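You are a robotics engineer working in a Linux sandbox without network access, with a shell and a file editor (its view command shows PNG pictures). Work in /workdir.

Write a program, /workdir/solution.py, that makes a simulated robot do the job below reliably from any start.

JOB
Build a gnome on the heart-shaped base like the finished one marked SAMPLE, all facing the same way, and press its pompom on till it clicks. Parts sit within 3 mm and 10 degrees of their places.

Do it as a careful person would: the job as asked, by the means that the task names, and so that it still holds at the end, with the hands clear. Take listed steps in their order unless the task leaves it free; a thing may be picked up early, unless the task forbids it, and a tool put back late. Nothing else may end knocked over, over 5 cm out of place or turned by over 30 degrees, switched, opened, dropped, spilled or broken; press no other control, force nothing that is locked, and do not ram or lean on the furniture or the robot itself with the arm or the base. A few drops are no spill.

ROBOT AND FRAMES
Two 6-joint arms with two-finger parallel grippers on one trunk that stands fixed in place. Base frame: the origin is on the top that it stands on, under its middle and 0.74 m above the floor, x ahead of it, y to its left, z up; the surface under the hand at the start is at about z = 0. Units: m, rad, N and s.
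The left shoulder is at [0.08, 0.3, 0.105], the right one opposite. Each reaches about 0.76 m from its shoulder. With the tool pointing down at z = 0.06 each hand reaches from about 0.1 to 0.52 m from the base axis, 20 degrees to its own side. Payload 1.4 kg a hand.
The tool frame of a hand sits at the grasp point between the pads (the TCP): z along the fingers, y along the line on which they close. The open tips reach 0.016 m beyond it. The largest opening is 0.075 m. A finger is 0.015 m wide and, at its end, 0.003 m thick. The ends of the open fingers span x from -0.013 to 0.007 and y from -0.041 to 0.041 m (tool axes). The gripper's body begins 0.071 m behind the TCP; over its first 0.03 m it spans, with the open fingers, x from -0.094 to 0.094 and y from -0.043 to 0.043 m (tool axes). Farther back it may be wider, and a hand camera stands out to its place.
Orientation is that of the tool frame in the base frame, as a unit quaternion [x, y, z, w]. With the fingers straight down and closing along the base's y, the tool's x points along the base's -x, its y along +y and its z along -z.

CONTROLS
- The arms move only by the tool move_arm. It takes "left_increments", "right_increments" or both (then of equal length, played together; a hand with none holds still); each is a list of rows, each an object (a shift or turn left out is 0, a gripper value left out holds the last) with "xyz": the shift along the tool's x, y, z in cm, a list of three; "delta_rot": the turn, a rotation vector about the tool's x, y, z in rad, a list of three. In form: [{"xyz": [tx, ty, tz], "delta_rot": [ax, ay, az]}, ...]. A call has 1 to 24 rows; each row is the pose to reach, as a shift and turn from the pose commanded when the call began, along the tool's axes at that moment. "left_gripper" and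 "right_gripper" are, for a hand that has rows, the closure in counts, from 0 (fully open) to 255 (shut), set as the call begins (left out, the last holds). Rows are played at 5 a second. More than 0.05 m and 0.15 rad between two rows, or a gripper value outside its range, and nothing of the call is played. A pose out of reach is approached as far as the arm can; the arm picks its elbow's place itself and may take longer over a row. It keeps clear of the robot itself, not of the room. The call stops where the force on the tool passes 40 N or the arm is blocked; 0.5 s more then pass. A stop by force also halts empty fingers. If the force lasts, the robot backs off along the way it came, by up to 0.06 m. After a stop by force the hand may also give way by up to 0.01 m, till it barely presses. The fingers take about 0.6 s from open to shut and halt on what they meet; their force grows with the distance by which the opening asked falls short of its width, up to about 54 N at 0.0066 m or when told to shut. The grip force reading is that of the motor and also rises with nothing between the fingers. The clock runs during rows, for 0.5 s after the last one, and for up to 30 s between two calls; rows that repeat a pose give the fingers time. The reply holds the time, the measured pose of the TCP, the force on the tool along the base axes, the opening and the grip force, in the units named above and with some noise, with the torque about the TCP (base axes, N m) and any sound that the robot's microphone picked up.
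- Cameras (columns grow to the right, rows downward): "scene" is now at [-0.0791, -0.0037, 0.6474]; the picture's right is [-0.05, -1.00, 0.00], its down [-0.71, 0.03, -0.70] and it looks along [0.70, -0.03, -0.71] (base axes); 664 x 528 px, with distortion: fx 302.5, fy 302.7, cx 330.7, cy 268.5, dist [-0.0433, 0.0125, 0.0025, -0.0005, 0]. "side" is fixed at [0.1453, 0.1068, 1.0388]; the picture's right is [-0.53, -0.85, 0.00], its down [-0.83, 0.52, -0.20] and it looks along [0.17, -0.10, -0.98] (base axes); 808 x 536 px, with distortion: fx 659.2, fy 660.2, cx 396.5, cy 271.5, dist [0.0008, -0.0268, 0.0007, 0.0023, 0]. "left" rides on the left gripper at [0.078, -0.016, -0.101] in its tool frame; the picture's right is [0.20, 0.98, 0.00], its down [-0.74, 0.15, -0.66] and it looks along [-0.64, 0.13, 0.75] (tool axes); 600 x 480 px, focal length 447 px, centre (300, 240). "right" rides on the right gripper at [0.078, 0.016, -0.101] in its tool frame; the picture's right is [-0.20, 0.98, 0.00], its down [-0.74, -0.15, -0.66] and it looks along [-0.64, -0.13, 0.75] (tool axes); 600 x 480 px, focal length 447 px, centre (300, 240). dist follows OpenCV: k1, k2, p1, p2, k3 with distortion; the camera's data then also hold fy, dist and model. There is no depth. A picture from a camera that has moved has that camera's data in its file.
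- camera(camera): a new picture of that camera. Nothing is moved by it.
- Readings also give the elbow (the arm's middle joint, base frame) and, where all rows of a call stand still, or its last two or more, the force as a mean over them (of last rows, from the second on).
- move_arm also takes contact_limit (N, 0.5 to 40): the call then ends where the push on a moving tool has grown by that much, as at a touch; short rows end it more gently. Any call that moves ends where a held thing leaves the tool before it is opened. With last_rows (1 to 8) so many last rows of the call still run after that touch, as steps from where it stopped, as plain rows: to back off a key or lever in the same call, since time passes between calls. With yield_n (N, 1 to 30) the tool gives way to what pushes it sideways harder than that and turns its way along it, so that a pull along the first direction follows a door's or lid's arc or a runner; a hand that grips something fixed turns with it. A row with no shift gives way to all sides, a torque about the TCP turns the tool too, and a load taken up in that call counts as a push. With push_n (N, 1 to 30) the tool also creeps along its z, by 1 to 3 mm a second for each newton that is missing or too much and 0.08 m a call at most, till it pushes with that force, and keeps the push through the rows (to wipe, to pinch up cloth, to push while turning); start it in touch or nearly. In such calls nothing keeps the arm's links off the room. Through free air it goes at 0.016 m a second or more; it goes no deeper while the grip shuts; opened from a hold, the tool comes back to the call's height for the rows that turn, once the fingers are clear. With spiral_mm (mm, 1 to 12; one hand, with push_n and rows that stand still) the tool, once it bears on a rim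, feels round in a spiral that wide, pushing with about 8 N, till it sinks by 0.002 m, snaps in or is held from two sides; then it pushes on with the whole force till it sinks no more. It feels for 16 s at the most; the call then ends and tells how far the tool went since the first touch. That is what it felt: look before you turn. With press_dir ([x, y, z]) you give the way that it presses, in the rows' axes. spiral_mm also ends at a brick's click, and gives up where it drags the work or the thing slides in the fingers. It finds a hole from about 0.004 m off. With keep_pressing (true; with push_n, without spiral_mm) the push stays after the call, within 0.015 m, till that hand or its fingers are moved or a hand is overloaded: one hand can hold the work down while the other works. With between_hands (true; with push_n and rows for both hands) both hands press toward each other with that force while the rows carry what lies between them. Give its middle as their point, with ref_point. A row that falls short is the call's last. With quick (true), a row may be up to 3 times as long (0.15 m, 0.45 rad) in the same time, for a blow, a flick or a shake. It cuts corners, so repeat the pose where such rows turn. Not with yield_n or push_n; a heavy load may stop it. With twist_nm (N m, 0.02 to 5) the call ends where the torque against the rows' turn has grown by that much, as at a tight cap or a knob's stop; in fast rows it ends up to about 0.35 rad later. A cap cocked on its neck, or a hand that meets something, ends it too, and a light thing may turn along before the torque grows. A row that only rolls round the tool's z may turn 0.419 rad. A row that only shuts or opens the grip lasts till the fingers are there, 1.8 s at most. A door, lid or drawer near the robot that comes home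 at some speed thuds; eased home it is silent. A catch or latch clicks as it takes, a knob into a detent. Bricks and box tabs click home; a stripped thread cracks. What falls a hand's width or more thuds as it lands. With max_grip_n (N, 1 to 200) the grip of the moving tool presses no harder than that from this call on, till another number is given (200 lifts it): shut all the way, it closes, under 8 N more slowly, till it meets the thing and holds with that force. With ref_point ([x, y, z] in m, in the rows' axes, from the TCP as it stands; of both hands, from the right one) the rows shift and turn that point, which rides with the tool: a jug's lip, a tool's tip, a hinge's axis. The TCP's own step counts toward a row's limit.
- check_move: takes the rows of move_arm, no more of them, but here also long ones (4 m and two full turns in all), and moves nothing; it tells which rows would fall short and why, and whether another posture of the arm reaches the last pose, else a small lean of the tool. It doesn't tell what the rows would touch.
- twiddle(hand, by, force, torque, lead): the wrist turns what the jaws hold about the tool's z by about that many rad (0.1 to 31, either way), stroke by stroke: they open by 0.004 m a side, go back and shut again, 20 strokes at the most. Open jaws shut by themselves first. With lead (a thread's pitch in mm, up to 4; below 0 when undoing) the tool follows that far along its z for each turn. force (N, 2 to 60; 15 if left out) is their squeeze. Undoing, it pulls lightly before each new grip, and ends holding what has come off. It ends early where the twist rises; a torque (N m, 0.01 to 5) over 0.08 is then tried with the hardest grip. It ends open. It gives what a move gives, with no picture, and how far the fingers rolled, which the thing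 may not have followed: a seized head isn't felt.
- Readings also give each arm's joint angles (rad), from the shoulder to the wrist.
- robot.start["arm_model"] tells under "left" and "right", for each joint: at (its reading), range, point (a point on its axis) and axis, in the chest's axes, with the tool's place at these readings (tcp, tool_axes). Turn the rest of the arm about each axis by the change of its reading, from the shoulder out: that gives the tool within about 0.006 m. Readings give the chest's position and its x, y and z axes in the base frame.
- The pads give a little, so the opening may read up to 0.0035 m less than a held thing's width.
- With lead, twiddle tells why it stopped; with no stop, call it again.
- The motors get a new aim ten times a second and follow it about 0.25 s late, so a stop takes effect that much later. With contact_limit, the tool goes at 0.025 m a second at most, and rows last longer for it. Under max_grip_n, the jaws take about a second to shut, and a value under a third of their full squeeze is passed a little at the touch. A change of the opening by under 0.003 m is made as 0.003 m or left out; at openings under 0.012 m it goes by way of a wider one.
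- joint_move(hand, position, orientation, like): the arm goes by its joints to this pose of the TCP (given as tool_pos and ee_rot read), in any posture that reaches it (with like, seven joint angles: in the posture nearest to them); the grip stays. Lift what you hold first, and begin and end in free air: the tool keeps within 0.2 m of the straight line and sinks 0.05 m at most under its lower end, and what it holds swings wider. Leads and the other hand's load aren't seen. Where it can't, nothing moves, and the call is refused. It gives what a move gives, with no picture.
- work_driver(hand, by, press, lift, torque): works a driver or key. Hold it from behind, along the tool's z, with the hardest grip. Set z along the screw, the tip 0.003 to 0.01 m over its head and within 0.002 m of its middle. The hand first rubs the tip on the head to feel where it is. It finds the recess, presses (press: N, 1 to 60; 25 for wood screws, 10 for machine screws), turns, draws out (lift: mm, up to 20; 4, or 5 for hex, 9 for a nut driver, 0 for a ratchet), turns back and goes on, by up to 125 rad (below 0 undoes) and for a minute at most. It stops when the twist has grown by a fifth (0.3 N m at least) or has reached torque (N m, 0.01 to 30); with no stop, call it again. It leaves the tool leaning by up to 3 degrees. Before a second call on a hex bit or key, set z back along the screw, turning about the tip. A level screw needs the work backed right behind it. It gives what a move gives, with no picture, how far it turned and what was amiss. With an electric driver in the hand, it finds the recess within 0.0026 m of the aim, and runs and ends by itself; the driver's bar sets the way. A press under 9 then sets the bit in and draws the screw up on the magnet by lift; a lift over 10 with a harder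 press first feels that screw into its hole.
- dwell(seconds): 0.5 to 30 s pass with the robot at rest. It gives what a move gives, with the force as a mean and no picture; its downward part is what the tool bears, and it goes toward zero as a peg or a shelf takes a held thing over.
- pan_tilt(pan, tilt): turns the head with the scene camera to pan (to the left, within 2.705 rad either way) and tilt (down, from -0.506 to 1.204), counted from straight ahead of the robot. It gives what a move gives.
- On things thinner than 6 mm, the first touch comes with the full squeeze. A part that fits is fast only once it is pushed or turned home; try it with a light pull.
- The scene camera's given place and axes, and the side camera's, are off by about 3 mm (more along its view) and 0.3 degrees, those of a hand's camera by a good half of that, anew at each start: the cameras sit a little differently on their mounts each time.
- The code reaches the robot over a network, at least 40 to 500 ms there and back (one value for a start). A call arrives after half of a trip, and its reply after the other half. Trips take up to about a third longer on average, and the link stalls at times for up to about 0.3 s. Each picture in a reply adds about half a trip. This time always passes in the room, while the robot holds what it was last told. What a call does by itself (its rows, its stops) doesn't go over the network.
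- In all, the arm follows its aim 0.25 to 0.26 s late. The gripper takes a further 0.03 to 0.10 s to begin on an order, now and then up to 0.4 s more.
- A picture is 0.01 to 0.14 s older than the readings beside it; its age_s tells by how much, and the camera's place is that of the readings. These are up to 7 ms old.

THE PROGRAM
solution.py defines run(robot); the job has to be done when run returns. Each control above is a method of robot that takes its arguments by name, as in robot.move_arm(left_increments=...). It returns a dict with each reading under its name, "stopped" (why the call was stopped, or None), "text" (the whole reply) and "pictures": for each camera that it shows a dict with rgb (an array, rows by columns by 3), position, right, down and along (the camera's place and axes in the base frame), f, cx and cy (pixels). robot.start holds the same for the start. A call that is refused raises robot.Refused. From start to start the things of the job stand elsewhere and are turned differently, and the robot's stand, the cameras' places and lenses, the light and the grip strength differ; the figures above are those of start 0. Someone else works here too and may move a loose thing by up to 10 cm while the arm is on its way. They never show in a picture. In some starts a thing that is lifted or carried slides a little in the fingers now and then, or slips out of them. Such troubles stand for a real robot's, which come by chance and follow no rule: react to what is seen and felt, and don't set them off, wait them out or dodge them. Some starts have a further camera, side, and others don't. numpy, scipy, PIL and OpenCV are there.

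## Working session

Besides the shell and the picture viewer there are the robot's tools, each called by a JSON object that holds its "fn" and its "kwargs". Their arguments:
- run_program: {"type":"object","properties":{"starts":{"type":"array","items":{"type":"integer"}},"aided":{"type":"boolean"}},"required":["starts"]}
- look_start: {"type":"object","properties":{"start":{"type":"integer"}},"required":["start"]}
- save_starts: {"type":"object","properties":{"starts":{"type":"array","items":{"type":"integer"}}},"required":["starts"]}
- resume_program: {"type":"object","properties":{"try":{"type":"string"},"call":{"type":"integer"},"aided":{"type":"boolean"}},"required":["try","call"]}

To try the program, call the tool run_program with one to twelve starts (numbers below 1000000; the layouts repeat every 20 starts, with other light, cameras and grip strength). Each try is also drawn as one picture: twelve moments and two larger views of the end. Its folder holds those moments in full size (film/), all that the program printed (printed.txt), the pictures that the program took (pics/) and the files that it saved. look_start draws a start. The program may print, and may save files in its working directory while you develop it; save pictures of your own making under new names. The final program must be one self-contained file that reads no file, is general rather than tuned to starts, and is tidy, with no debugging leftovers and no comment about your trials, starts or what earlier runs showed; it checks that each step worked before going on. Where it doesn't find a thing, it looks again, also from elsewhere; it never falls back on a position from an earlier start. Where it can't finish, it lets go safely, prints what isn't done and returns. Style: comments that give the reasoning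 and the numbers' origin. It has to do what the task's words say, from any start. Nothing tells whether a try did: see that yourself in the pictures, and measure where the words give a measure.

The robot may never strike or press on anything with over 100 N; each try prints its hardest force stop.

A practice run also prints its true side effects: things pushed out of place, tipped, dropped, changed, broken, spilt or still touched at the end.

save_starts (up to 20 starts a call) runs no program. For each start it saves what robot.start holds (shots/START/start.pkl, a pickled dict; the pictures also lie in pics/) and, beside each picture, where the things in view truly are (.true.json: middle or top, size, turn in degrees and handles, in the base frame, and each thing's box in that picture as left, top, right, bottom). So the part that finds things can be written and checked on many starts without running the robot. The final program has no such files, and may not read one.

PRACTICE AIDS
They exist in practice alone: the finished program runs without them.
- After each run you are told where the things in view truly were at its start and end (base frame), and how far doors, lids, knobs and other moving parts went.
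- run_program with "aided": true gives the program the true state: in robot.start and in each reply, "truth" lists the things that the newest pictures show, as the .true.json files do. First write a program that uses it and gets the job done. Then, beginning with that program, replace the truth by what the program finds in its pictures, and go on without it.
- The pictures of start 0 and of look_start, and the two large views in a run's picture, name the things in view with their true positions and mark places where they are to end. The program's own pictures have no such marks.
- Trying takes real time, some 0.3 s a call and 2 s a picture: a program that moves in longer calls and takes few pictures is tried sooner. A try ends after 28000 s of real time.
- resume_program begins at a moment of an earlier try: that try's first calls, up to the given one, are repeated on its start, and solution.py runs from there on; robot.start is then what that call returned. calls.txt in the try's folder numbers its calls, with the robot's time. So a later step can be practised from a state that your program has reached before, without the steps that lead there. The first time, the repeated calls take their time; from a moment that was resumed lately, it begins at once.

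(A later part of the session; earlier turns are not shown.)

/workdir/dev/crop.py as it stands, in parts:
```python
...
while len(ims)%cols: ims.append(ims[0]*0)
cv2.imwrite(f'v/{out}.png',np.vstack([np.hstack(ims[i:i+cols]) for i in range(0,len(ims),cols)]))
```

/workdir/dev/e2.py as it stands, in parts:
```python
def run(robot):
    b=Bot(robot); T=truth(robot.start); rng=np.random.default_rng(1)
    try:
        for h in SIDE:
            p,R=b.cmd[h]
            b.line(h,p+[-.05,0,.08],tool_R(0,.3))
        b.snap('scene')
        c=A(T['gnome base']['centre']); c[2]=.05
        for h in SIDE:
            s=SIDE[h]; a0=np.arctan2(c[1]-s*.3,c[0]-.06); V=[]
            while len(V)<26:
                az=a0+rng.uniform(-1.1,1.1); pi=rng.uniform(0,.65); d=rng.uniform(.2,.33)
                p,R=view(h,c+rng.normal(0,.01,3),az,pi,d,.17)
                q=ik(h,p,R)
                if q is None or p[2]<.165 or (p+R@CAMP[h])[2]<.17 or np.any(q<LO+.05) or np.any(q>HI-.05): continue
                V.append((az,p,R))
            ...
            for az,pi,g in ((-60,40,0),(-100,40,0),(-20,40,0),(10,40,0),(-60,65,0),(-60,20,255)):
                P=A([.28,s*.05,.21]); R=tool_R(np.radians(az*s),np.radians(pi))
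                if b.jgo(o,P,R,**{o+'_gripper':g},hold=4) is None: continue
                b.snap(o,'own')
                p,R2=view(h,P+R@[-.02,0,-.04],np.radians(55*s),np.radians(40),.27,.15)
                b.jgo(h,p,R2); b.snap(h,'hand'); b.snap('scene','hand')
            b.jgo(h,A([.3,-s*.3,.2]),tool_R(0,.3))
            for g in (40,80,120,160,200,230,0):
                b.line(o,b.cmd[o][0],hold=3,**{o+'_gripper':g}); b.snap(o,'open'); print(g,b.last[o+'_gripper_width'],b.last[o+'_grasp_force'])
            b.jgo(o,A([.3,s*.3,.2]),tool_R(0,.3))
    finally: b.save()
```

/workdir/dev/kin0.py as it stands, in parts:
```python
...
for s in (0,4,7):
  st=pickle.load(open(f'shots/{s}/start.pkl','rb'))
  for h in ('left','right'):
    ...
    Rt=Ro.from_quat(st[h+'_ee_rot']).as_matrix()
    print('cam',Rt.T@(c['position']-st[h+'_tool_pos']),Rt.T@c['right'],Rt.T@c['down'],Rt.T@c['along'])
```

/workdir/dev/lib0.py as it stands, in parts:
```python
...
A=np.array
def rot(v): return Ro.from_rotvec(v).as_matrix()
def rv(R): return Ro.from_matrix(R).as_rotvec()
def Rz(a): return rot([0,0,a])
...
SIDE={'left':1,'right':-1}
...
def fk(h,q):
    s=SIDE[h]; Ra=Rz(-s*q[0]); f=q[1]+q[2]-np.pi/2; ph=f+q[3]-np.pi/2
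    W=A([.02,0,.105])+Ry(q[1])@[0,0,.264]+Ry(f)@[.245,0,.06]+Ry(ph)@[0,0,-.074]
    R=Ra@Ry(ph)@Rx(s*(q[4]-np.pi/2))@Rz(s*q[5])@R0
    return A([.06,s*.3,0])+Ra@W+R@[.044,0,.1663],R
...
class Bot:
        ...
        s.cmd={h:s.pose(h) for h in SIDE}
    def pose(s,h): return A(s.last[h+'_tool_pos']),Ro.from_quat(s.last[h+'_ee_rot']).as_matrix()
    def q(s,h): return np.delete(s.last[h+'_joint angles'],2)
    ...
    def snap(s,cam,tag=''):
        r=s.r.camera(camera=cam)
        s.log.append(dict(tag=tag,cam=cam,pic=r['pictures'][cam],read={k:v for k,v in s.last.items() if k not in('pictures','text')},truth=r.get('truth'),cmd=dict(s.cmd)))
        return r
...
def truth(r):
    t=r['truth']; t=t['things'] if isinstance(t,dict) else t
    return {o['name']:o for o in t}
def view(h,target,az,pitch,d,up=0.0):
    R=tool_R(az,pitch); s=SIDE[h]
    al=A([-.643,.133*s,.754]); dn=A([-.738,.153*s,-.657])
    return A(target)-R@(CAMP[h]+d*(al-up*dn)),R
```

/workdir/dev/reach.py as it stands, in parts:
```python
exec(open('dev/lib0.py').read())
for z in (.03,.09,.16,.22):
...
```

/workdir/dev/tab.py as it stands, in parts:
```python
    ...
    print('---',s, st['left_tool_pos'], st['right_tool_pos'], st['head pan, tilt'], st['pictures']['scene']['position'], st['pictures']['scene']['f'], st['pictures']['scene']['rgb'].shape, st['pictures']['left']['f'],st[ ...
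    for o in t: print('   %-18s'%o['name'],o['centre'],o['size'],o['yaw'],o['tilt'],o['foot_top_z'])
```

View /workdir/v/a.png

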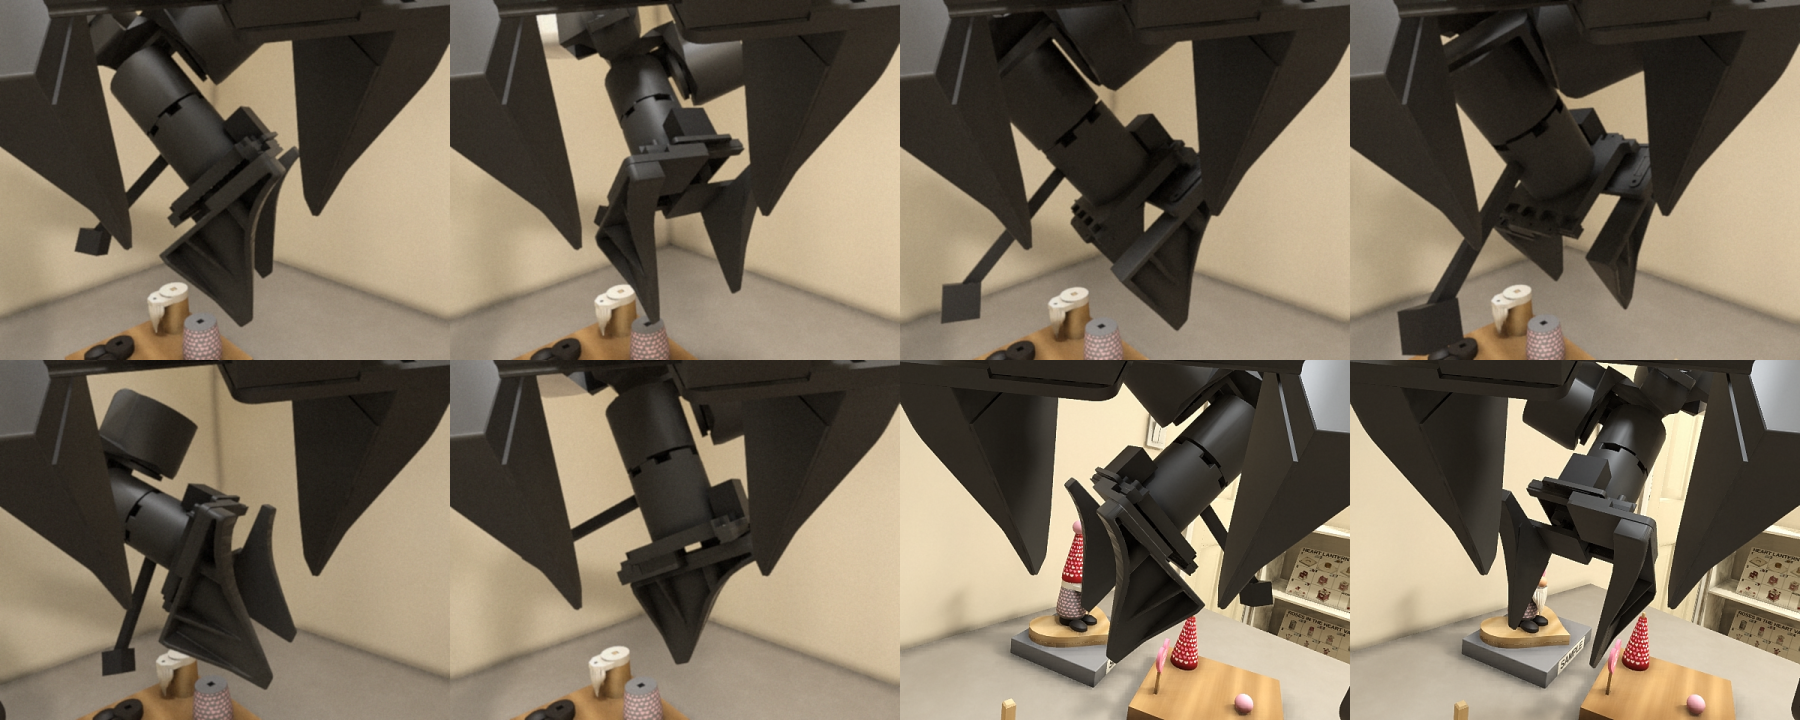

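```bash
cd /workdir; cat > dev/vis0.py <<'E'
from scipy.spatial import ConvexHull
def pose(R=np.eye(3),p=(0,0,0)):
    T=np.eye(4); T[:3,:3]=R; T[:3,3]=p; return T
def inv(T): return pose(T[:3,:3].T,-T[:3,:3].T@T[:3,3])
def put(T,X): return X@T[:3,:3].T+T[:3,3]
def nudge(T,d): return pose(rot(d[3:])@T[:3,:3],T[:3,3]+d[:3])
def gap(T,U): return np.r_[T[:3,3]-U[:3,3],rv(T[:3,:3]@U[:3,:3].T)]
class Solid:
    def __init__(s,pts,drawn=True,crease=25):
        pts=A(pts,float); h=ConvexHull(pts); eq=h.equations; s.drawn=drawn
        s.planes=eq[np.unique(np.round(eq,5),axis=0,return_index=True)[1]]
        i,k=np.nonzero(h.neighbors>np.arange(len(eq))[:,None]); j=h.neighbors[i,k]
        c=(eq[i,:3]*eq[j,:3]).sum(1); m=c<1-1e-7; i,j,k,c=i[m],j[m],k[m],c[m]
        s.a=pts[h.simplices[i,(k+1)%3]]; s.b=pts[h.simplices[i,(k+2)%3]]
        s.n1=eq[i,:3]; s.n2=eq[j,:3]; s.sharp=c<np.cos(np.radians(crease))
        s.pts=pts[h.vertices]; s.c=(pts.min(0)+pts.max(0))/2; s.r=np.linalg.norm(pts-s.c,axis=1).max()
    def lines(s,eye):
        f1=((eye-s.a)*s.n1).sum(1)>0; f2=((eye-s.a)*s.n2).sum(1)>0
        m=(f1^f2)|(f1&f2&s.sharp); return s.a[m],s.b[m]
    def hides(s,X,eye,grow=1e-4):
        d=eye-X; t=np.clip(((s.c-X)*d).sum(1)/(d*d).sum(1),0,1)
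        near=np.linalg.norm(X+t[:,None]*d-s.c,axis=1)<s.r+grow; out=np.zeros(len(X),bool)
        if near.any():
            h=X[near]@s.planes[:,:3].T+s.planes[:,3]-grow; k=d[near]@s.planes[:,:3].T
            k[np.abs(k)<1e-12]=1e-12; t=-h/k
            out[near]=np.maximum(np.where(k<0,t,0).max(1),0)<np.where(k>0,t,1).min(1)
        return out
class Mark:
    drawn=True
    def __init__(s,pts,n=(0,0,1)): s.pts=s.a=A(pts,float); s.b=np.roll(s.a,1,0); s.n=A(n,float)
    def lines(s,eye):
        v=eye-s.a[0]; m=np.full(len(s.a),v@s.n>.1*np.linalg.norm(v)); return s.a[m],s.b[m]
    def hides(s,X,eye,grow=0): return np.zeros(len(X),bool)
def ring(r,z,n=40,c=(0,0)):
    a=np.arange(n)*2*np.pi/n; return np.c_[c[0]+r*np.cos(a),c[1]+r*np.sin(a),np.full(n,z)]
def lathe(prof,n=40,**k): return Solid(np.vstack([ring(r,z,n) for r,z in prof]),**k)
def rect(hx,hy,z,c=(0,0)): return A([[c[0]+i*hx,c[1]+j*hy,z] for i,j in((1,1),(-1,1),(-1,-1),(1,-1))])
def prism(xy,z0,z1,**k): return Solid([[x,y,z] for x,y in A(xy)[:,:2] for z in (z0,z1)],**k)
class View:
    def __init__(s,pic):
        rgb=pic['rgb']; s.f=pic['f']; s.c=A([pic['cx'],pic['cy']])-.5
        if pic.get('dist') is not None:
            K=A([[s.f,0,s.c[0]],[0,pic['fy'],s.c[1]],[0,0,1]]); K2=K.copy(); K2[1,1]=s.f
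            rgb=cv2.undistort(rgb,K,A(pic['dist']),None,K2)
        s.rgb=rgb; s.size=A(rgb.shape[1::-1])
        U,_,V=np.linalg.svd(np.c_[pic['right'],pic['down'],pic['along']]); s.T=pose(U@V,pic['position'])
        im=cv2.GaussianBlur(np.sqrt(rgb.astype(np.float32)/255+.01),(0,0),.7)
        s.gx=cv2.Sobel(im,-1,1,0,scale=1/8); s.gy=cv2.Sobel(im,-1,0,1,scale=1/8); s._maps=None
    def project(s,X,T=None):
        T=s.T if T is None else T; Y=(X-T[:3,3])@T[:3,:3]
        return Y[:,:2]/np.maximum(Y[:,2:],1e-3)*s.f+s.c
    def ray(s,uv,T=None):
        T=s.T if T is None else T; uv=np.atleast_2d(uv)
        return np.c_[(uv-s.c)/s.f,np.ones(len(uv))]@T[:3,:3].T
    def on_plane(s,uv,z,T=None):
        T=s.T if T is None else T; d=s.ray(uv,T); return T[:3,3]+d*((z-T[2,3])/d[:,2:])
    def maps(s):
        if s._maps is None:
            xx=(s.gx**2).sum(2); yy=(s.gy**2).sum(2); xy=(s.gx*s.gy).sum(2)
            ang=.5*np.arctan2(2*xy,xx-yy); g=np.sqrt(np.hypot(xx-yy,2*xy))
            y,x=np.mgrid[:g.shape[0],:g.shape[1]].astype(np.float32); c,n=np.cos(ang),np.sin(ang)
            top=(g>=cv2.remap(g,x+c,y+n,1))&(g>=cv2.remap(g,x-c,y-n,1))&(g>.012)
            s._maps=[cv2.distanceTransform((~(top&(np.abs(np.cos(ang-k*np.pi/12))>.955))).astype(np.uint8),cv2.DIST_L2,3) for k in range(12)]
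        return s._maps
def outline(view,C,model,T,others=(),spacing=3.):
    """samples of the edges of model at T seen from camera pose C: world points, pixels, pixel normals, element index"""
    eye=put(inv(T),C[:3,3]); Xs=[];Ds=[];Is=[]
    for i,e in enumerate(model):
        if not e.drawn: continue
        a,b=e.lines(eye)
        if not len(a): continue
        L=np.minimum(np.linalg.norm(view.project(put(T,a),C)-view.project(put(T,b),C),axis=1),2000); cum=np.cumsum(L)
        t=np.arange(spacing/2,cum[-1],spacing); k=np.searchsorted(cum,t); u=(cum[k]-t)/L[k]
        Xs.append(a[k]+(b[k]-a[k])*u[:,None]); Ds.append((b-a)[k]); Is.append(np.full(len(k),i))
    if not Xs: return np.zeros((0,3)),np.zeros((0,2)),np.zeros((0,2)),np.zeros(0,int)
    X=np.vstack(Xs);D=np.vstack(Ds);I=np.concatenate(Is); W=put(T,X); uv=view.project(W,C)
    ok=np.all((uv>3)&(uv<view.size-4),1)&((W-C[:3,3])@C[:3,2]>.02)
    X,D,I,W,uv=X[ok],D[ok],I[ok],W[ok],uv[ok]; ok=np.ones(len(X),bool)
    for i,e in enumerate(model): ok&=~(e.hides(X,eye)&(I!=i))
    for m,U,grow in others:
        Ui=inv(U); Y=put(Ui,W); ey=put(Ui,C[:3,3])
        for e in m: ok&=~e.hides(Y,ey,grow)
    X,D,I,W,uv=X[ok],D[ok],I[ok],W[ok],uv[ok]
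    t=view.project(put(T,X+D/np.linalg.norm(D,axis=1)[:,None]*1e-4),C)-uv; t/=np.linalg.norm(t,axis=1)[:,None]+1e-12
    return W,uv,t@A([[0,1],[-1,0.]]),I
def probe(view,uv,n,sigma):
    s=np.arange(-np.ceil(2.5*sigma+1),np.ceil(2.5*sigma+1)+.1,.5); t=n@A([[0,-1],[1,0.]]); gx=gy=0
    for k in(-1.5,0,1.5):
        P=((uv+k*t)[:,None]+s[None,:,None]*n[:,None]).astype(np.float32)
        gx=gx+cv2.remap(view.gx,P,None,1)/3; gy=gy+cv2.remap(view.gy,P,None,1)/3
    g=np.linalg.norm(gx*n[:,0,None,None]+gy*n[:,1,None,None],axis=2)
    x=np.linalg.norm(gx*t[:,0,None,None]+gy*t[:,1,None,None],axis=2)
    l,m,r=g[:,:-2],g[:,1:-1],g[:,2:]; top=(m>l)&(m>=r)&(x[:,1:-1]<.5*m)
    d=s[1:-1]+.25*(r-l)/np.maximum(2*m-l-r,1e-9)
    w=top*m**2/(m**2+.015**2)*np.sqrt(m/(g.max(1)[:,None]+1e-9))*np.exp(-.5*np.minimum((d/sigma)**2,50))
    k=w.argmax(1); i=np.arange(len(k)); return np.where(w[i,k]>0,d[i,k],0),w[i,k]
def slope(view,C,W,n):
    Y=(W-C[:3,3])@C[:3,:3]
    return np.c_[n,-(n*Y[:,:2]).sum(1)/Y[:,2]]*(view.f/Y[:,2:])@C[:3,:3].T
def slide(view,uv,n,reach,soft=3.):
    M=view.maps(); k=np.round(np.arctan2(n[:,1],n[:,0])/np.pi*12).astype(int)%12; S=np.zeros((2*reach+1,)*2,np.float32)
    P={j:cv2.copyMakeBorder(np.exp(-M[j]/soft),reach,reach,reach,reach,0,value=.15) for j in set(k)}
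    for (u,v),j in zip(np.round(uv).astype(int),k): S+=P[j][v:v+2*reach+1,u:u+2*reach+1]
    v,u=np.unravel_index(S.argmax(),S.shape); return A([u,v])-reach,S.max()/max(len(uv),1)
def aim(view,C,uv,shift):
    a,b=view.ray(uv,C)[0],view.ray(uv+shift,C)[0]
    return nudge(C,np.r_[0,0,0,np.cross(b,a)/np.linalg.norm(a)/np.linalg.norm(b)])
def fit_cam(view,C,items,others=(),sig=(6,4,3,2,1.5,1,1),prior=(.01,.07),C0=None):
    C0=C if C0 is None else C0; P=np.diag([1/prior[0]**2]*3+[1/prior[1]**2]*3)
    for sg in sig:
        H=P.copy(); g=-P@gap(C,C0); ws=[]
        for i,(m,T) in enumerate(items):
            W,uv,n,I=outline(view,C,m,T,list(others)+[(a,b,1e-4) for j,(a,b) in enumerate(items) if j!=i])
            if not len(W): continue
            d,w=probe(view,uv,n,sg); G=slope(view,C,W,n); J=-np.c_[G,np.cross(W-C[:3,3],G)]; ws.append(w)
            w=w/max(sg*.7,.7)**2; H+=J.T@(J*w[:,None]); g+=J.T@(w*d)
        C=nudge(C,np.linalg.solve(H,g))
    return C,np.concatenate(ws).mean() if ws else 0,H
def draw(view,C,items,others=(),z=2,flip=True):
    im=cv2.resize(view.rgb[...,::-1],None,fx=z,fy=z,interpolation=cv2.INTER_CUBIC)
    for i,(m,T) in enumerate(items):
        W,uv,n,I=outline(view,C,m,T,list(others)+[(a,b,1e-4) for j,(a,b) in enumerate(items) if j!=i])
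        if not len(W): continue
        d,w=probe(view,uv,n,1.2)
        for p,ww in zip((uv+.5)*z-.5,w): cv2.circle(im,tuple(np.round(p*8).astype(int)),8,(0,200,0) if ww>.3 else (255,0,255),-1,cv2.LINE_AA,3)
    return im[::-1,::-1].copy() if flip else im
def true_pose(o):
    return pose(Rz(np.radians(o['yaw'])),[o['centre'][0],o['centre'][1],o['foot_top_z'][0]])
E
cat > dev/t1.py <<'E'
exec(open('dev/lib0.py').read());exec(open('dev/vis0.py').read())
import json
ims=[]
for s in (0,1,2,3,5,8,9,12,13,14,18,19):
    st=pickle.load(open(f'shots/{s}/start.pkl','rb')); T={o['name']:o for o in json.load(open(f'shots/{s}/pics/000_side.true.json'))['things']}
    if 'gnome base' not in T: continue
    v=View(st['pictures']['side']); B=true_pose(T['gnome base'])
    y,x=np.mgrid[100:-100:-.5,-100:100:.5]/1000
    uv=v.project(put(B,np.c_[x.ravel(),y.ravel(),np.full(x.size,.018)])).reshape(400,400,2).astype(np.float32)
    im=cv2.remap(v.rgb,uv,None,cv2.INTER_CUBIC)[...,::-1].copy()
    t=np.linspace(0,2*np.pi,80); hx=16*np.sin(t)**3; hy=13*np.cos(t)-5*np.cos(2*t)-2*np.cos(3*t)-np.cos(4*t)
    for a,b in zip(hx*170/32,(hy+2.54)*170/32): cv2.circle(im,(int(200+a*2),int(200-b*2)),1,(255,0,0),-1)
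    ims.append(im)
cv2.imwrite('v/a.png',np.hstack(ims[:3]))
E
python3 dev/t1.py
```

```text
(no output)
```

View /workdir/v/a.png

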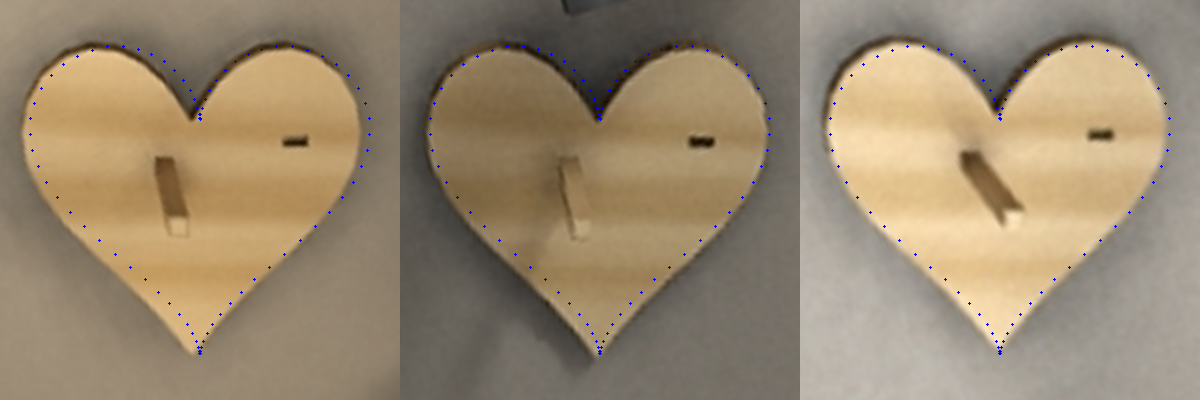

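```bash
cd /workdir; cat > dev/shape.py <<'E'
exec(open('dev/lib0.py').read());exec(open('dev/vis0.py').read())
from scipy.spatial import cKDTree
def load(run):
    import glob; return pickle.load(open(glob.glob(f'runs/{run}*/log.pkl')[0],'rb'))
def tooltf(e,h): return pose(Ro.from_quat(e['read'][h+'_ee_rot']).as_matrix(),e['read'][h+'_tool_pos'])
def finger(w,s):
    return Solid([[x,s*(w/2+y),z] for x,y,z in [(-.006,0,.017),(.004,0,.017),(-.006,.004,.017),(.004,.004,.017),(-.045,0,-.04),(.01,0,-.071),(-.094,0,-.071),(.01,.02,-.071),(-.094,.02,-.071)][:4]+[(.012,0,-.071),(-.06,0,-.071),(.012,.022,-.071),(-.06,.022,-.071)]],drawn=False)
def hand_model(w): return [finger(w,1),finger(w,-1),prism(rect(.06,.05,0,(-.04,0)),-.11,-.068,drawn=False)]
def occ(e,v,C):
    h=e['cam']
    if h not in SIDE: return []
    return [(hand_model(e['read'][h+'_gripper_width']),C@inv(v.T)@tooltf(e,h),.0015)]
def fit_shape(build,par,free,data,sigs=(3,2,1.5,1,1,1),prior=(.02,.1)):
    """build(par)->list of (model,T) per entry; data: list of dict(e,v,C)"""
    for sg in sigs:
        n=len(free); H=np.eye(n)*1e-2; g=np.zeros(n); back=[]; tot=[]
        I0=build(par); Ip=[build({**par,k:par[k]+.02}) for k in free]
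        for D in data:
            v,C=D['v'],D['C']; Js=[];ds=[];ws=[]
            its=D['pick'](I0)
            for i,(m,T) in enumerate(its):
                ot=occ(D['e'],v,C)+[(a,b,1e-4) for j,(a,b) in enumerate(its) if j!=i]
                W,uv,nn,I=outline(v,C,m,T,ot)
                if not len(W): continue
                d,w=probe(v,uv,nn,sg); G=slope(v,C,W,nn); Jc=-np.c_[G,np.cross(W-C[:3,3],G)]
                def dist(m2,T2):
                    out=np.zeros(len(W)); eye=put(inv(T2),C[:3,3])
                    for k in set(I):
                        a,b=m2[k].lines(eye); sel=I==k
                        if not len(a): continue
                        a=v.project(put(T2,a),C); b=v.project(put(T2,b),C); ab=b-a; p=uv[sel][:,None]
                        t=np.clip(((p-a)*ab).sum(2)/((ab*ab).sum(1)+1e-12),0,1); q=a+t[...,None]*ab-p
                        j=(q*q).sum(2).argmin(1); out[sel]=(q[np.arange(len(j)),j]*nn[sel]).sum(1)
                    return out
                Jp=np.stack([np.clip(dist(*D['pick'](P)[i])/.02,-20,20) for P in Ip],1)
                Js.append(np.c_[Jp,Jc]); ds.append(d); ws.append(w)
            J=np.vstack(Js);d=np.concatenate(ds);w=np.concatenate(ws); tot.append((w.mean(),np.sqrt((w*d*d).sum()/w.sum())))
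            M=J.T@(J*w[:,None]); r=J.T@(w*d); P=np.diag([1/prior[0]**2]*3+[1/prior[1]**2]*3)
            Ci=np.linalg.inv(M[n:,n:]+P); rc=r[n:]-P@gap(C,D.get('C0',v.T))
            H+=M[:n,:n]-M[:n,n:]@Ci@M[n:,:n]; g+=r[:n]-M[:n,n:]@Ci@rc; back.append((Ci,rc,M[n:,:n]))
        dp=np.linalg.solve(H,g)
        for k,x in zip(free,dp): par[k]+=x
        for D,(Ci,rc,B) in zip(data,back): D['C']=nudge(D['C'],Ci@(rc-B@dp))
        print(sg,np.mean(tot,0),{k:round(float(par[k]),2) for k in free})
    print('sd',dict(zip(free,np.round(np.sqrt(np.diag(np.linalg.inv(H))),2).tolist())))
    return par
def tile(ims,cols,out='a',sc=1):
    ims=list(ims)
    while len(ims)%cols: ims.append(ims[0]*0)
    im=np.vstack([np.hstack(ims[i:i+cols]) for i in range(0,len(ims),cols)])
    cv2.imwrite(f'v/{out}.png',cv2.resize(im,None,fx=sc,fy=sc,interpolation=cv2.INTER_AREA))
E
cat > dev/t2.py <<'E'
exec(open('dev/shape.py').read())
def base(p):
    t=np.linspace(0,2*np.pi,96,endpoint=False); x=np.sign(np.sin(t))*np.abs(np.sin(t))**(p['e']/10)*85
    y=13*np.cos(t)-5*np.cos(2*t)-2*np.cos(3*t)-np.cos(4*t); y=(y+2.538)/28.923*p['L']
    c=(p['px'],p['py']); h=p['w']/2
    top=np.c_[x,y,np.full(96,p['th'])]
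    return [Mark(top/1000),Solid(np.vstack([rect(h,h,p['th'],c),rect(h,h,p['H']-p['cz'],c),rect(h-p['cx'],h-p['cx'],p['H'],c)])/1000,crease=15),Mark(rect(p['sw']/2,p['sd']/2,p['th'],(p['sx'],p['sy']))/1000)]
par=dict(e=22,L=154,th=18,px=-15,py=18,w=9,H=128,cz=2,cx=1.2,sx=51,sy=29,sw=13,sd=5)
data=[]
for run in('003_start3','003_start8'):
    L=load(run); B=true_pose(truth(L[0])['gnome base']); M=base(par)
    for e in L:
        if e['tag']!='base': continue
        v=View(e['pic']); C=v.T
        W,uv,n,I=outline(v,C,M,B,occ(e,v,C)); sh,sc=slide(v,uv,n,60); C=aim(v,C,uv.mean(0),sh)
        C,q,H=fit_cam(v,C,[(M,B)],occ(e,v,C),C0=v.T)
        data.append(dict(e=e,v=v,C=C,pick=lambda I,B=B:[(I,B)],run=run,B=B)); v._maps=None
        print(e['cam'][0],sh,round(q,2),end='; ')
print()
fit_shape(base,par,['e','L','px','py','w','H','cz','cx','sx','sy','sw','sd'],data,prior=(.02,.1))
pickle.dump([dict(C=D['C'],T=D['v'].T,read=D['e']['read'],cam=D['e']['cam'],run=D['run'],cmd=D['e']['cmd']) for D in data],open('dev/cams.pkl','wb'))
M=base(par)
tile([draw(D['v'],D['C'],[(M,D['B'])],occ(D['e'],D['v'],D['C']))[200:,200:1000] for D in (data[3],data[83])],2)
E
time python3 dev/t2.py
```

```text
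l [-15   1] 0.71; l [-14   2] 0.74; l [-14   2] 0.67; l [-16   2] 0.7; l [-13   5] 0.64; l [-16   7] 0.7; l [-11   9] 0.74; l [-8 11] 0.75; l [-5 11] 0.78; l [-3 11] 0.77; l [1 9] 0.7; l [-3 10] 0.69; l [-3 11] 0.72; l [-3 11] 0.67; l [ 0 10] 0.7; l [-4 12] 0.7; l [-5 11] 0.71; l [-3 12] 0.75; l [-10  14] 0.76; l [-11  10] 0.76; l [-16   5] 0.65; l [-13   5] 0.66; l [-17   4] 0.73; l [-16   3] 0.72; l [-14   2] 0.66; l [-15   0] 0.7; r [-14  -1] 0.66; r [-16   0] 0.61; r [-13  -3] 0.73; r [-14  -4] 0.63; r [-14  -5] 0.73; r [-13  -8] 0.67; r [ -3 -13] 0.31; r [ -2 -13] 0.3; r [-13 -13] 0.66; r [-12 -10] 0.58; r [-8 -8] 0.64; r [ -5 -11] 0.61; r [-4 -7] 0.65; r [-5 -7] 0.65; r [ -5 -12] 0.62; r [ -5 -13] 0.56; r [ -9 -12] 0.62; r [ -9 -14] 0.55; r [-10  -7] 0.66; r [-11 -10] 0.7; r [-14  -9] 0.61; r [-12  -9] 0.64; r [-12  -8] 0.7; r [-17  -4] 0.63; r [-16  -4] 0.68; r [-18   0] 0.7; l [26  8] 0.68; l [29  9] 0.71; l [31  6] 0.63; l [28  4] 0.67; l [31 -3] 0.66; l [29 -1] 0.77; l [ 24 -11] 0.75; l [ 21 -15] 0.75; l [ 15 -18] 0.76; l [ 11 -20] 0.65; l [ 4 -8] 0.69; l [  2 -11] 0.73; l [  4 -13] 0.72; l [  7 -13] 0.69; l [  6 -20] 0.73; l [  5 -14] 0.71; l [  9 -20] 0.66; l [ 12 -21] 0.66; l [ 17 -16] 0.7; l [ 20 -15] 0.77; l [29 -4] 0.75; l [31 -2] 0.7; l [30  0] 0.75; l [28  7] 0.71; l [29  8] 0.68; l [25  6] 0.67; r [ 7 -1] 0.79; r [4 0] 0.61; r [6 3] 0.63; r [8 2] 0.66; r [4 5] 0.7; r [5 7] 0.69; r [8 7] 0.73; r [ 1 10] 0.75; r [2 9] 0.73; r [-4 10] 0.71; r [4 9] 0.63; r [-3 10] 0.65; r [-7 15] 0.76; r [-6 11] 0.65; r [-5 12] 0.76; r [-2 11] 0.7; r [ 1 15] 0.71; r [-2 17] 0.71; r [2 9] 0.69; r [8 8] 0.73; r [6 5] 0.59; r [7 7] 0.76; r [6 2] 0.7; r [6 3] 0.67; r [ 6 -2] 0.73; r [3 0] 0.73; 
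3 [0.8417 0.9707] {'e': 24.01, 'L': 154.93, 'px': -14.19, 'py': 18.83, 'w': 9.09, 'H': 127.04, 'cz': 1.65, 'cx': 0.83, 'sx': 52.45, 'sy': 30.97, 'sw': 12.28, 'sd': 4.68}
2 [0.8487 0.6185] {'e': 24.14, 'L': 155.07, 'px': -14.14, 'py': 18.83, 'w': 9.07, 'H': 127.01, 'cz': 1.67, 'cx': 0.8, 'sx': 52.47, 'sy': 31.05, 'sw': 12.28, 'sd': 4.76}
1.5 [0.826  0.5514] {'e': 24.14, 'L': 155.02, 'px': -14.13, 'py': 18.8, 'w': 9.05, 'H': 127.09, 'cz': 1.78, 'cx': 0.89, 'sx': 52.47, 'sy': 31.02, 'sw': 12.29, 'sd': 4.76}
1 [0.7757 0.4655] {'e': 24.11, 'L': 154.87, 'px': -14.12, 'py': 18.74, 'w': 9.02, 'H': 127.16, 'cz': 1.89, 'cx': 1.0, 'sx': 52.46, 'sy': 30.94, 'sw': 12.3, 'sd': 4.76}
1 [0.7818 0.4493] {'e': 24.09, 'L': 154.77, 'px': -14.1, 'py': 18.7, 'w': 9.01, 'H': 127.16, 'cz': 1.92, 'cx': 1.04, 'sx': 52.47, 'sy': 30.91, 'sw': 12.29, 'sd': 4.75}
1 [0.7831 0.442 ] {'e': 24.08, 'L': 154.71, 'px': -14.09, 'py': 18.67, 'w': 9.01, 'H': 127.15, 'cz': 1.92, 'cx': 1.04, 'sx': 52.47, 'sy': 30.9, 'sw': 12.29, 'sd': 4.75}
sd {'e': 0.02, 'L': 0.05, 'px': 0.02, 'py': 0.03, 'w': 0.01, 'H': 0.04, 'cz': 0.04, 'cx': 0.03, 'sx': 0.05, 'sy': 0.04, 'sw': 0.09, 'sd': 0.05}
real	0m17.383s
user	0m16.337s
sys	0m1.382s
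```

View /workdir/v/a.png

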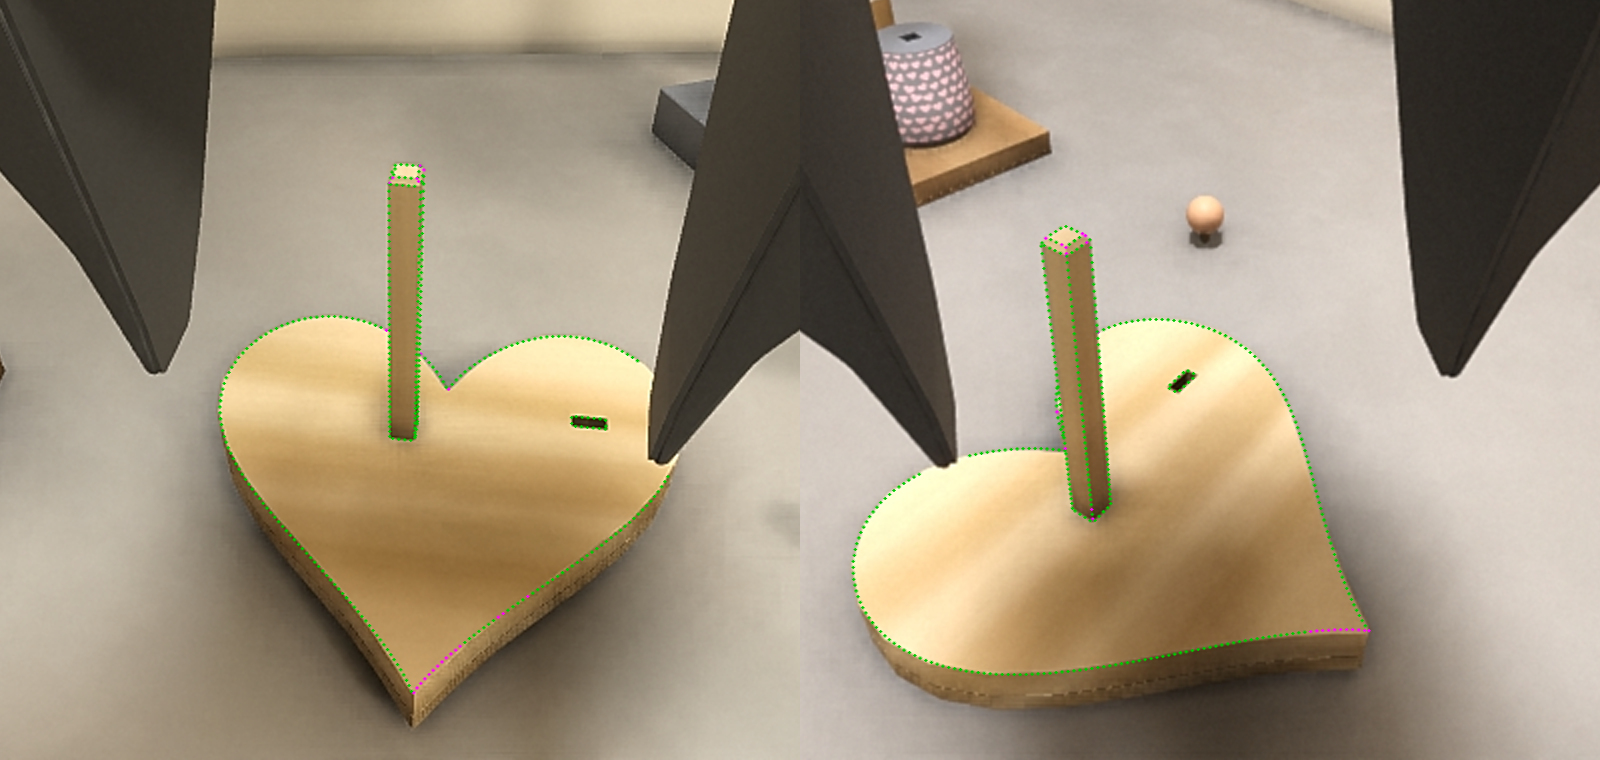

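```bash
cd /workdir; cat > dev/t3.py <<'E'
exec(open('dev/shape.py').read())
def heart(p,N):
    t=np.linspace(0,2*np.pi,N,endpoint=False); x=np.sign(np.sin(t))*np.abs(np.sin(t))**(p['e']/10)*85
    y=13*np.cos(t)-p['a2']/10*np.cos(2*t)-p['a3']/10*np.cos(3*t)-p['a4']/10*np.cos(4*t); y=(y-(y.max()+y.min())/2)/(y.max()-y.min())*p['L']
    return np.c_[x,y]
def base(p):
    c=(p['px'],p['py']); h=p['w']/2
    top=np.c_[heart(p,N),np.full(N,p['th'])]
    return [Mark(top/1000),Solid(np.vstack([rect(h,h,p['th'],c),rect(h,h,p['H']-p['cz'],c),rect(h-p['cx'],h-p['cx'],p['H'],c)])/1000,crease=15),Mark(rect(p['sw']/2,p['sd']/2,p['th'],(p['sx'],p['sy']))/1000)]
cams=pickle.load(open('dev/cams.pkl','rb'));data=[]
for run in('003_start3','003_start8'):
    L=load(run); B=true_pose(truth(L[0])['gnome base'])
    for e in L:
        if e['tag']=='base': data.append(dict(e=e,v=View(e['pic']),C=cams[len(data)]['C'],pick=lambda I,B=B:[(I,B)],run=run,B=B))
import io,contextlib
for N in (40,48,56,64,72,96):
    par=dict(e=24,L=154,th=18,px=-14,py=18.5,w=9,H=127.5,cz=2,cx=1.1,sx=52.4,sy=30.9,sw=12.3,sd=4.75,a2=50,a3=20,a4=10)
    f=io.StringIO()
    with contextlib.redirect_stdout(f): fit_shape(base,par,['e','L','px','py','w','H','cz','cx','sx','sy','sw','sd','a2','a3','a4'],data[::3],sigs=(1.5,1,1,1,1,1,1))
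    print(N,f.getvalue().split('\n')[-3])
E
time python3 dev/t3.py
```

```text
40 1 [0.8598 0.2392] {'e': 24.59, 'L': 156.83, 'px': -14.05, 'py': 19.88, 'w': 8.93, 'H': 126.56, 'cz': 1.9, 'cx': 1.02, 'sx': 52.07, 'sy': 31.9, 'sw': 12.19, 'sd': 4.68, 'a2': 52.41, 'a3': 19.63, 'a4': 11.28}
48 1 [0.8509 0.2654] {'e': 24.65, 'L': 157.14, 'px': -14.07, 'py': 19.98, 'w': 8.95, 'H': 126.71, 'cz': 1.89, 'cx': 1.02, 'sx': 52.15, 'sy': 32.01, 'sw': 12.21, 'sd': 4.69, 'a2': 52.6, 'a3': 19.67, 'a4': 11.2}
56 1 [0.853  0.2644] {'e': 24.65, 'L': 157.2, 'px': -14.09, 'py': 20.09, 'w': 8.95, 'H': 126.82, 'cz': 1.9, 'cx': 1.03, 'sx': 52.2, 'sy': 32.13, 'sw': 12.22, 'sd': 4.69, 'a2': 52.62, 'a3': 19.62, 'a4': 11.17}
64 1 [0.8529 0.261 ] {'e': 24.68, 'L': 157.18, 'px': -14.09, 'py': 20.19, 'w': 8.96, 'H': 126.88, 'cz': 1.9, 'cx': 1.02, 'sx': 52.23, 'sy': 32.24, 'sw': 12.23, 'sd': 4.69, 'a2': 52.68, 'a3': 19.63, 'a4': 11.12}
72 1 [0.8529 0.26  ] {'e': 24.69, 'L': 157.12, 'px': -14.1, 'py': 20.27, 'w': 8.96, 'H': 126.93, 'cz': 1.9, 'cx': 1.02, 'sx': 52.25, 'sy': 32.33, 'sw': 12.23, 'sd': 4.69, 'a2': 52.71, 'a3': 19.62, 'a4': 11.1}
96 1 [0.8515 0.2641] {'e': 24.72, 'L': 157.42, 'px': -14.11, 'py': 20.25, 'w': 8.97, 'H': 127.01, 'cz': 1.9, 'cx': 1.03, 'sx': 52.29, 'sy': 32.32, 'sw': 12.25, 'sd': 4.7, 'a2': 52.78, 'a3': 19.63, 'a4': 11.06}
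real	0m23.590s
user	0m23.276s
sys	0m0.512s
```

```bash
cd /workdir; cat > dev/t4.py <<'E'
exec(open('dev/t3.py').read().split('import io')[0])
par=dict(e=24.59,L=156.83,th=18,px=-14.05,py=19.9,w=8.93,H=126.6,cz=1.9,cx=1.02,sx=52.07,sy=31.9,sw=12.2,sd=4.7,a2=52.41,a3=19.63,a4=11.28,bot=0)
H0=heart(par,40)[:21]
tn=np.gradient(H0,axis=0); nr=tn@A([[0,1],[-1,0]]); nr/=np.linalg.norm(nr,axis=1)[:,None]; nr[0]=nr[20]=[0,1]
for i in range(21): par[f'd{i}']=0.
class Foot(Mark):
    def lines(s,eye):
        d=s.b-s.a; n=np.c_[-d[:,1],d[:,0],0*d[:,0]]*-1; n/=np.linalg.norm(n,axis=1)[:,None]; v=eye-s.a; m=((v*n).sum(1)>.2*np.linalg.norm(v,axis=1))&(np.abs(s.a[:,0])>.04)|((v*n).sum(1)>.2*np.linalg.norm(v,axis=1))&(s.a[:,1]<0); return s.a[m],s.b[m]
def half(p): return H0+nr*A([p[f'd{i}'] for i in range(21)])[:,None]
def base(p):
    c=(p['px'],p['py']); h=p['w']/2; Hh=half(p); Hh=np.vstack([Hh,Hh[-2:0:-1]*[-1,1]])
    top=np.c_[Hh,np.full(40,p['th'])]
    return [Mark(top/1000),Solid(np.vstack([rect(h,h,p['th'],c),rect(h,h,p['H']-p['cz'],c),rect(h-p['cx'],h-p['cx'],p['H'],c)])/1000,crease=15),Mark(rect(p['sw']/2,p['sd']/2,p['th'],(p['sx'],p['sy']))/1000),Foot(np.c_[Hh,np.full(40,p['bot'])]/1000)]
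import io,contextlib
f=io.StringIO()
with contextlib.redirect_stdout(f): fit_shape(base,par,['px','py','w','H','cz','cx','sx','sy','sw','sd','bot']+[f'd{i}' for i in range(21) if i not in(10,6)],data[::2],sigs=(2,2,1.5,1,1,1,1,1,1))
print(f.getvalue().split('\n')[-3]); print(np.round(half(par),2).tolist())
M=base(par)
for D in data: D['C']=fit_cam(D['v'],D['C'],[(M,D['B'])],occ(D['e'],D['v'],D['C']),sig=(4,3,2,1,1,1),prior=(.05,.2),C0=D['v'].T)[0]
for c,D in zip(cams,data): c['C']=D['C']; c['B']=D['B']
pickle.dump(cams,open('dev/cams.pkl','wb'))
E
time python3 dev/t4.py
cat > dev/t5.py <<'E'
exec(open('dev/shape.py').read())
from scipy.optimize import least_squares
cams=pickle.load(open('dev/cams.pkl','rb'))
for run in('003_start3','003_start8'):
  for h in SIDE:
    cs=[c for c in cams if c['run']==run and c['cam']==h]
    print(run,h)
    for c in cs[::3]:
        Tt=pose(Ro.from_quat(c['read'][h+'_ee_rot']).as_matrix(),c['read'][h+'_tool_pos']); q=np.delete(c['read'][h+'_joint angles'],2)
        U=c['C']@inv(c['T'])@Tt; g=gap(U,Tt); p,R=fk(h,q)
        print(q,np.round(g[:3]*1000,1),np.round(np.degrees(g[3:]),2),'fk',np.round((p-Tt[:3,3])*1000,1))
E
python3 dev/t5.py
```

```text
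1 [0.854  0.2304] {'px': -14.03, 'py': 19.94, 'w': 8.92, 'H': 126.37, 'cz': 1.89, 'cx': 1.03, 'sx': 52.03, 'sy': 31.98, 'sw': 12.18, 'sd': 4.72, 'bot': -1.64, 'd0': 1.11, 'd1': 0.43, 'd2': -0.24, 'd3': -0.18, 'd4': 0.15, 'd5': 0.17, 'd7': -0.31, 'd8': -0.22, 'd9': 0.04, 'd11': -0.13, 'd12': -0.19, 'd13': -0.2, 'd14': -0.17, 'd15': -0.14, 'd16': -0.1, 'd17': -0.05, 'd18': -0.17, 'd19': -1.16, 'd20': 2.52}
[[0.0, 40.26], [0.49, 42.13], [4.94, 49.43], [12.33, 59.67], [22.93, 69.89], [36.2, 76.81], [50.48, 78.42], [63.85, 74.04], [74.96, 64.73], [82.49, 51.57], [85.0, 36.19], [82.33, 20.44], [74.97, 5.26], [63.85, -9.07], [50.36, -22.74], [36.15, -35.95], [22.94, -48.65], [12.16, -60.29], [4.59, -69.75], [-0.13, -75.63], [0.0, -75.9]]
003_start3 left
[1.119 0.236 1.374 1.374 1.822 1.03 ] [ 3.3  4.2 -4.2] [ 1.75 -0.21  0.62] fk [-0.   0.3 -0.2]
[1.059 0.26  1.295 1.463 1.703 0.803] [ 2.9  4.6 -3.8] [ 1.75 -0.11  0.66] fk [ 0.   0.1 -0.2]
[ 0.841 -0.037  1.672  1.227  1.569 -0.031] [ 1.3  3.4 -3.1] [ 1.56 -0.01  0.57] fk [0.1 0.1 0.2]
[ 0.648  0.038  1.522  1.403  1.361 -0.852] [ 1.   2.7 -2.5] [1.38 0.32 0.53] fk [-0.3 -0.  -0.3]
[ 0.667  0.206  1.363  1.473  1.382 -1.117] [ 2.4  3.5 -2.1] [1.32 0.34 0.77] fk [-0.1 -0.1  0.4]
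[ 0.675  0.14   1.454  1.414  1.321 -1.04 ] [ 2.4  3.6 -2.8] [1.39 0.37 0.79] fk [-0.3  0.3  0.1]
[ 0.747 -0.168  1.77   1.218  1.419 -0.412] [ 2.1  4.2 -3.3] [1.42 0.33 0.78] fk [0.1 0.1 0.5]
[0.967 0.325 1.265 1.45  1.625 0.436] [ 1.5  3.  -2.9] [ 1.89 -0.34  0.41] fk [-0.1 -0.5  0.1]
[1.089 0.236 1.368 1.368 1.792 0.916] [ 1.3  3.7 -3.9] [ 1.77 -0.31  0.41] fk [-0.1 -0.4  0.1]
003_start3 right
[1.126 0.22  1.363 1.377 1.827 0.96 ] [-0.9  1.  -3.4] [-1.47 -1.37  4.3 ] fk [-0.1  0.2 -0.2]
[0.998 0.147 1.415 1.389 1.698 0.569] [ 0.4  1.5 -2.7] [-1.11 -1.61  4.64] fk [-0.  -0.1 -0.1]
[ 0.918  0.309  1.293  1.442  1.573 -0.017] [ 6.7 -1.4 -1.1] [ 0.79 -0.4   5.39] fk [ 0.4  0.1 -0.1]
[ 0.838  0.257  1.354  1.4    1.529 -0.302] [ 2.8  3.2 -2. ] [-0.39 -1.76  4.71] fk [-0.1 -0.2 -0.4]
[ 0.562  0.106  1.435  1.436  1.328 -0.986] [ 4.2  4.5 -0.9] [-0.32 -2.59  4.5 ] fk [-0.1  0.4  0.4]
[ 0.744  0.051  1.545  1.358  1.414 -0.654] [ 4.8  2.9 -1.4] [-0.34 -2.33  4.37] fk [-0.2  0.2 -0. ]
[ 0.717 -0.227  1.845  1.176  1.447 -0.333] [ 3.1  2.  -1.2] [-1.06 -2.73  4.37] fk [ 0.2  0.3 -0.1]
[0.922 0.126 1.407 1.449 1.585 0.112] [ 3.   1.8 -2.1] [-0.65 -1.68  4.49] fk [-0.3  0.  -0.3]
[1.196 0.126 1.47  1.349 1.812 0.894] [-0.2  0.7 -3.5] [-1.41 -1.54  4.37] fk [-0.   0.3  0. ]
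003_start8 left
[1.279 0.202 1.421 1.368 1.817 1.035] [-8.  -8.6 -3.5] [-1.25 -0.46 -1.38] fk [0.1 0.2 0.2]
[1.22  0.206 1.37  1.442 1.7   0.803] [-7.7 -8.7 -3.4] [-1.33 -0.58 -1.31] fk [-0.2  0.2 -0.5]
[ 1.    -0.079  1.728  1.237  1.566 -0.031] [-7.7 -8.  -1.8] [-1.29 -1.33 -1.63] fk [-0.   0.2 -0.3]
[ 0.796  0.007  1.543  1.414  1.356 -0.859] [-7.  -6.4 -1.3] [-1.38 -1.77 -1.51] fk [-0.1 -0.  -0.1]
[ 0.82   0.166  1.408  1.47   1.377 -1.121] [-6.  -5.7 -2.2] [-1.51 -1.55 -1.27] fk [0.1 0.3 0.1]
[ 0.822  0.11   1.494  1.41   1.312 -1.054] [-5.9 -5.4 -2. ] [-1.46 -1.67 -1.28] fk [ 0.1 -0.2 -0.3]
[ 0.906 -0.204  1.792  1.225  1.415 -0.41 ] [-6.6 -6.9 -0.5] [-1.34 -1.59 -1.42] fk [ 0.1 -0.5  0.3]
[1.133 0.278 1.323 1.438 1.627 0.45 ] [-8.1 -8.8 -4.2] [-1.45 -0.92 -1.55] fk [-0.2 -0.2  0.2]
[1.255 0.192 1.421 1.361 1.791 0.927] [-9.  -9.1 -3.3] [-1.28 -0.67 -1.59] fk [ 0.1 -0.3 -0.1]
003_start8 right
[ 1.239 -0.01   1.609  1.351  1.836  1.005] [ 1.5 -0.8 -5.9] [-2.63 -1.6   2.48] fk [ 0.  -0.2 -0.3]
[ 1.225 -0.209  1.723  1.372  1.772  0.654] [ 1.8  0.1 -5.8] [-2.63 -1.74  2.3 ] fk [-0.2  0.2 -0.1]
[ 0.969 -0.468  1.936  1.264  1.555 -0.035] [ 2.4  0.3 -4.9] [-2.62 -1.88  2.04] fk [-0.3  0.1  0.3]
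[ 0.548 -0.293  1.862  1.363  1.306 -0.887] [ 0.3  2.  -3.2] [-2.04 -1.31  2.55] fk [ 0.1 -0.  -0.4]
[ 0.431 -0.166  1.756  1.422  1.197 -1.253] [-0.4  2.6 -2.9] [-1.79 -1.28  2.62] fk [-0.   0.2 -0.2]
[ 0.644 -0.22   1.747  1.436  1.325 -0.913] [ 1.   1.4 -3.5] [-1.95 -1.31  2.44] fk [-0.2 -0.   0. ]
[ 0.874  0.087  1.571  1.44   1.548 -0.41 ] [ 2.2  1.5 -3.1] [-1.95 -1.    2.64] fk [ 0.2  0.1 -0.1]
[ 1.026 -0.499  2.021  1.187  1.621  0.115] [ 1.9 -0.3 -5. ] [-2.7  -1.83  2.15] fk [-0.2 -0.1  0.5]
[ 1.333 -0.073  1.651  1.374  1.822  0.955] [ 2.3 -0.1 -6.2] [-2.67 -1.84  2.38] fk [0.  0.2 0. ]
real	0m14.045s
user	0m13.703s
sys	0m0.544s
```

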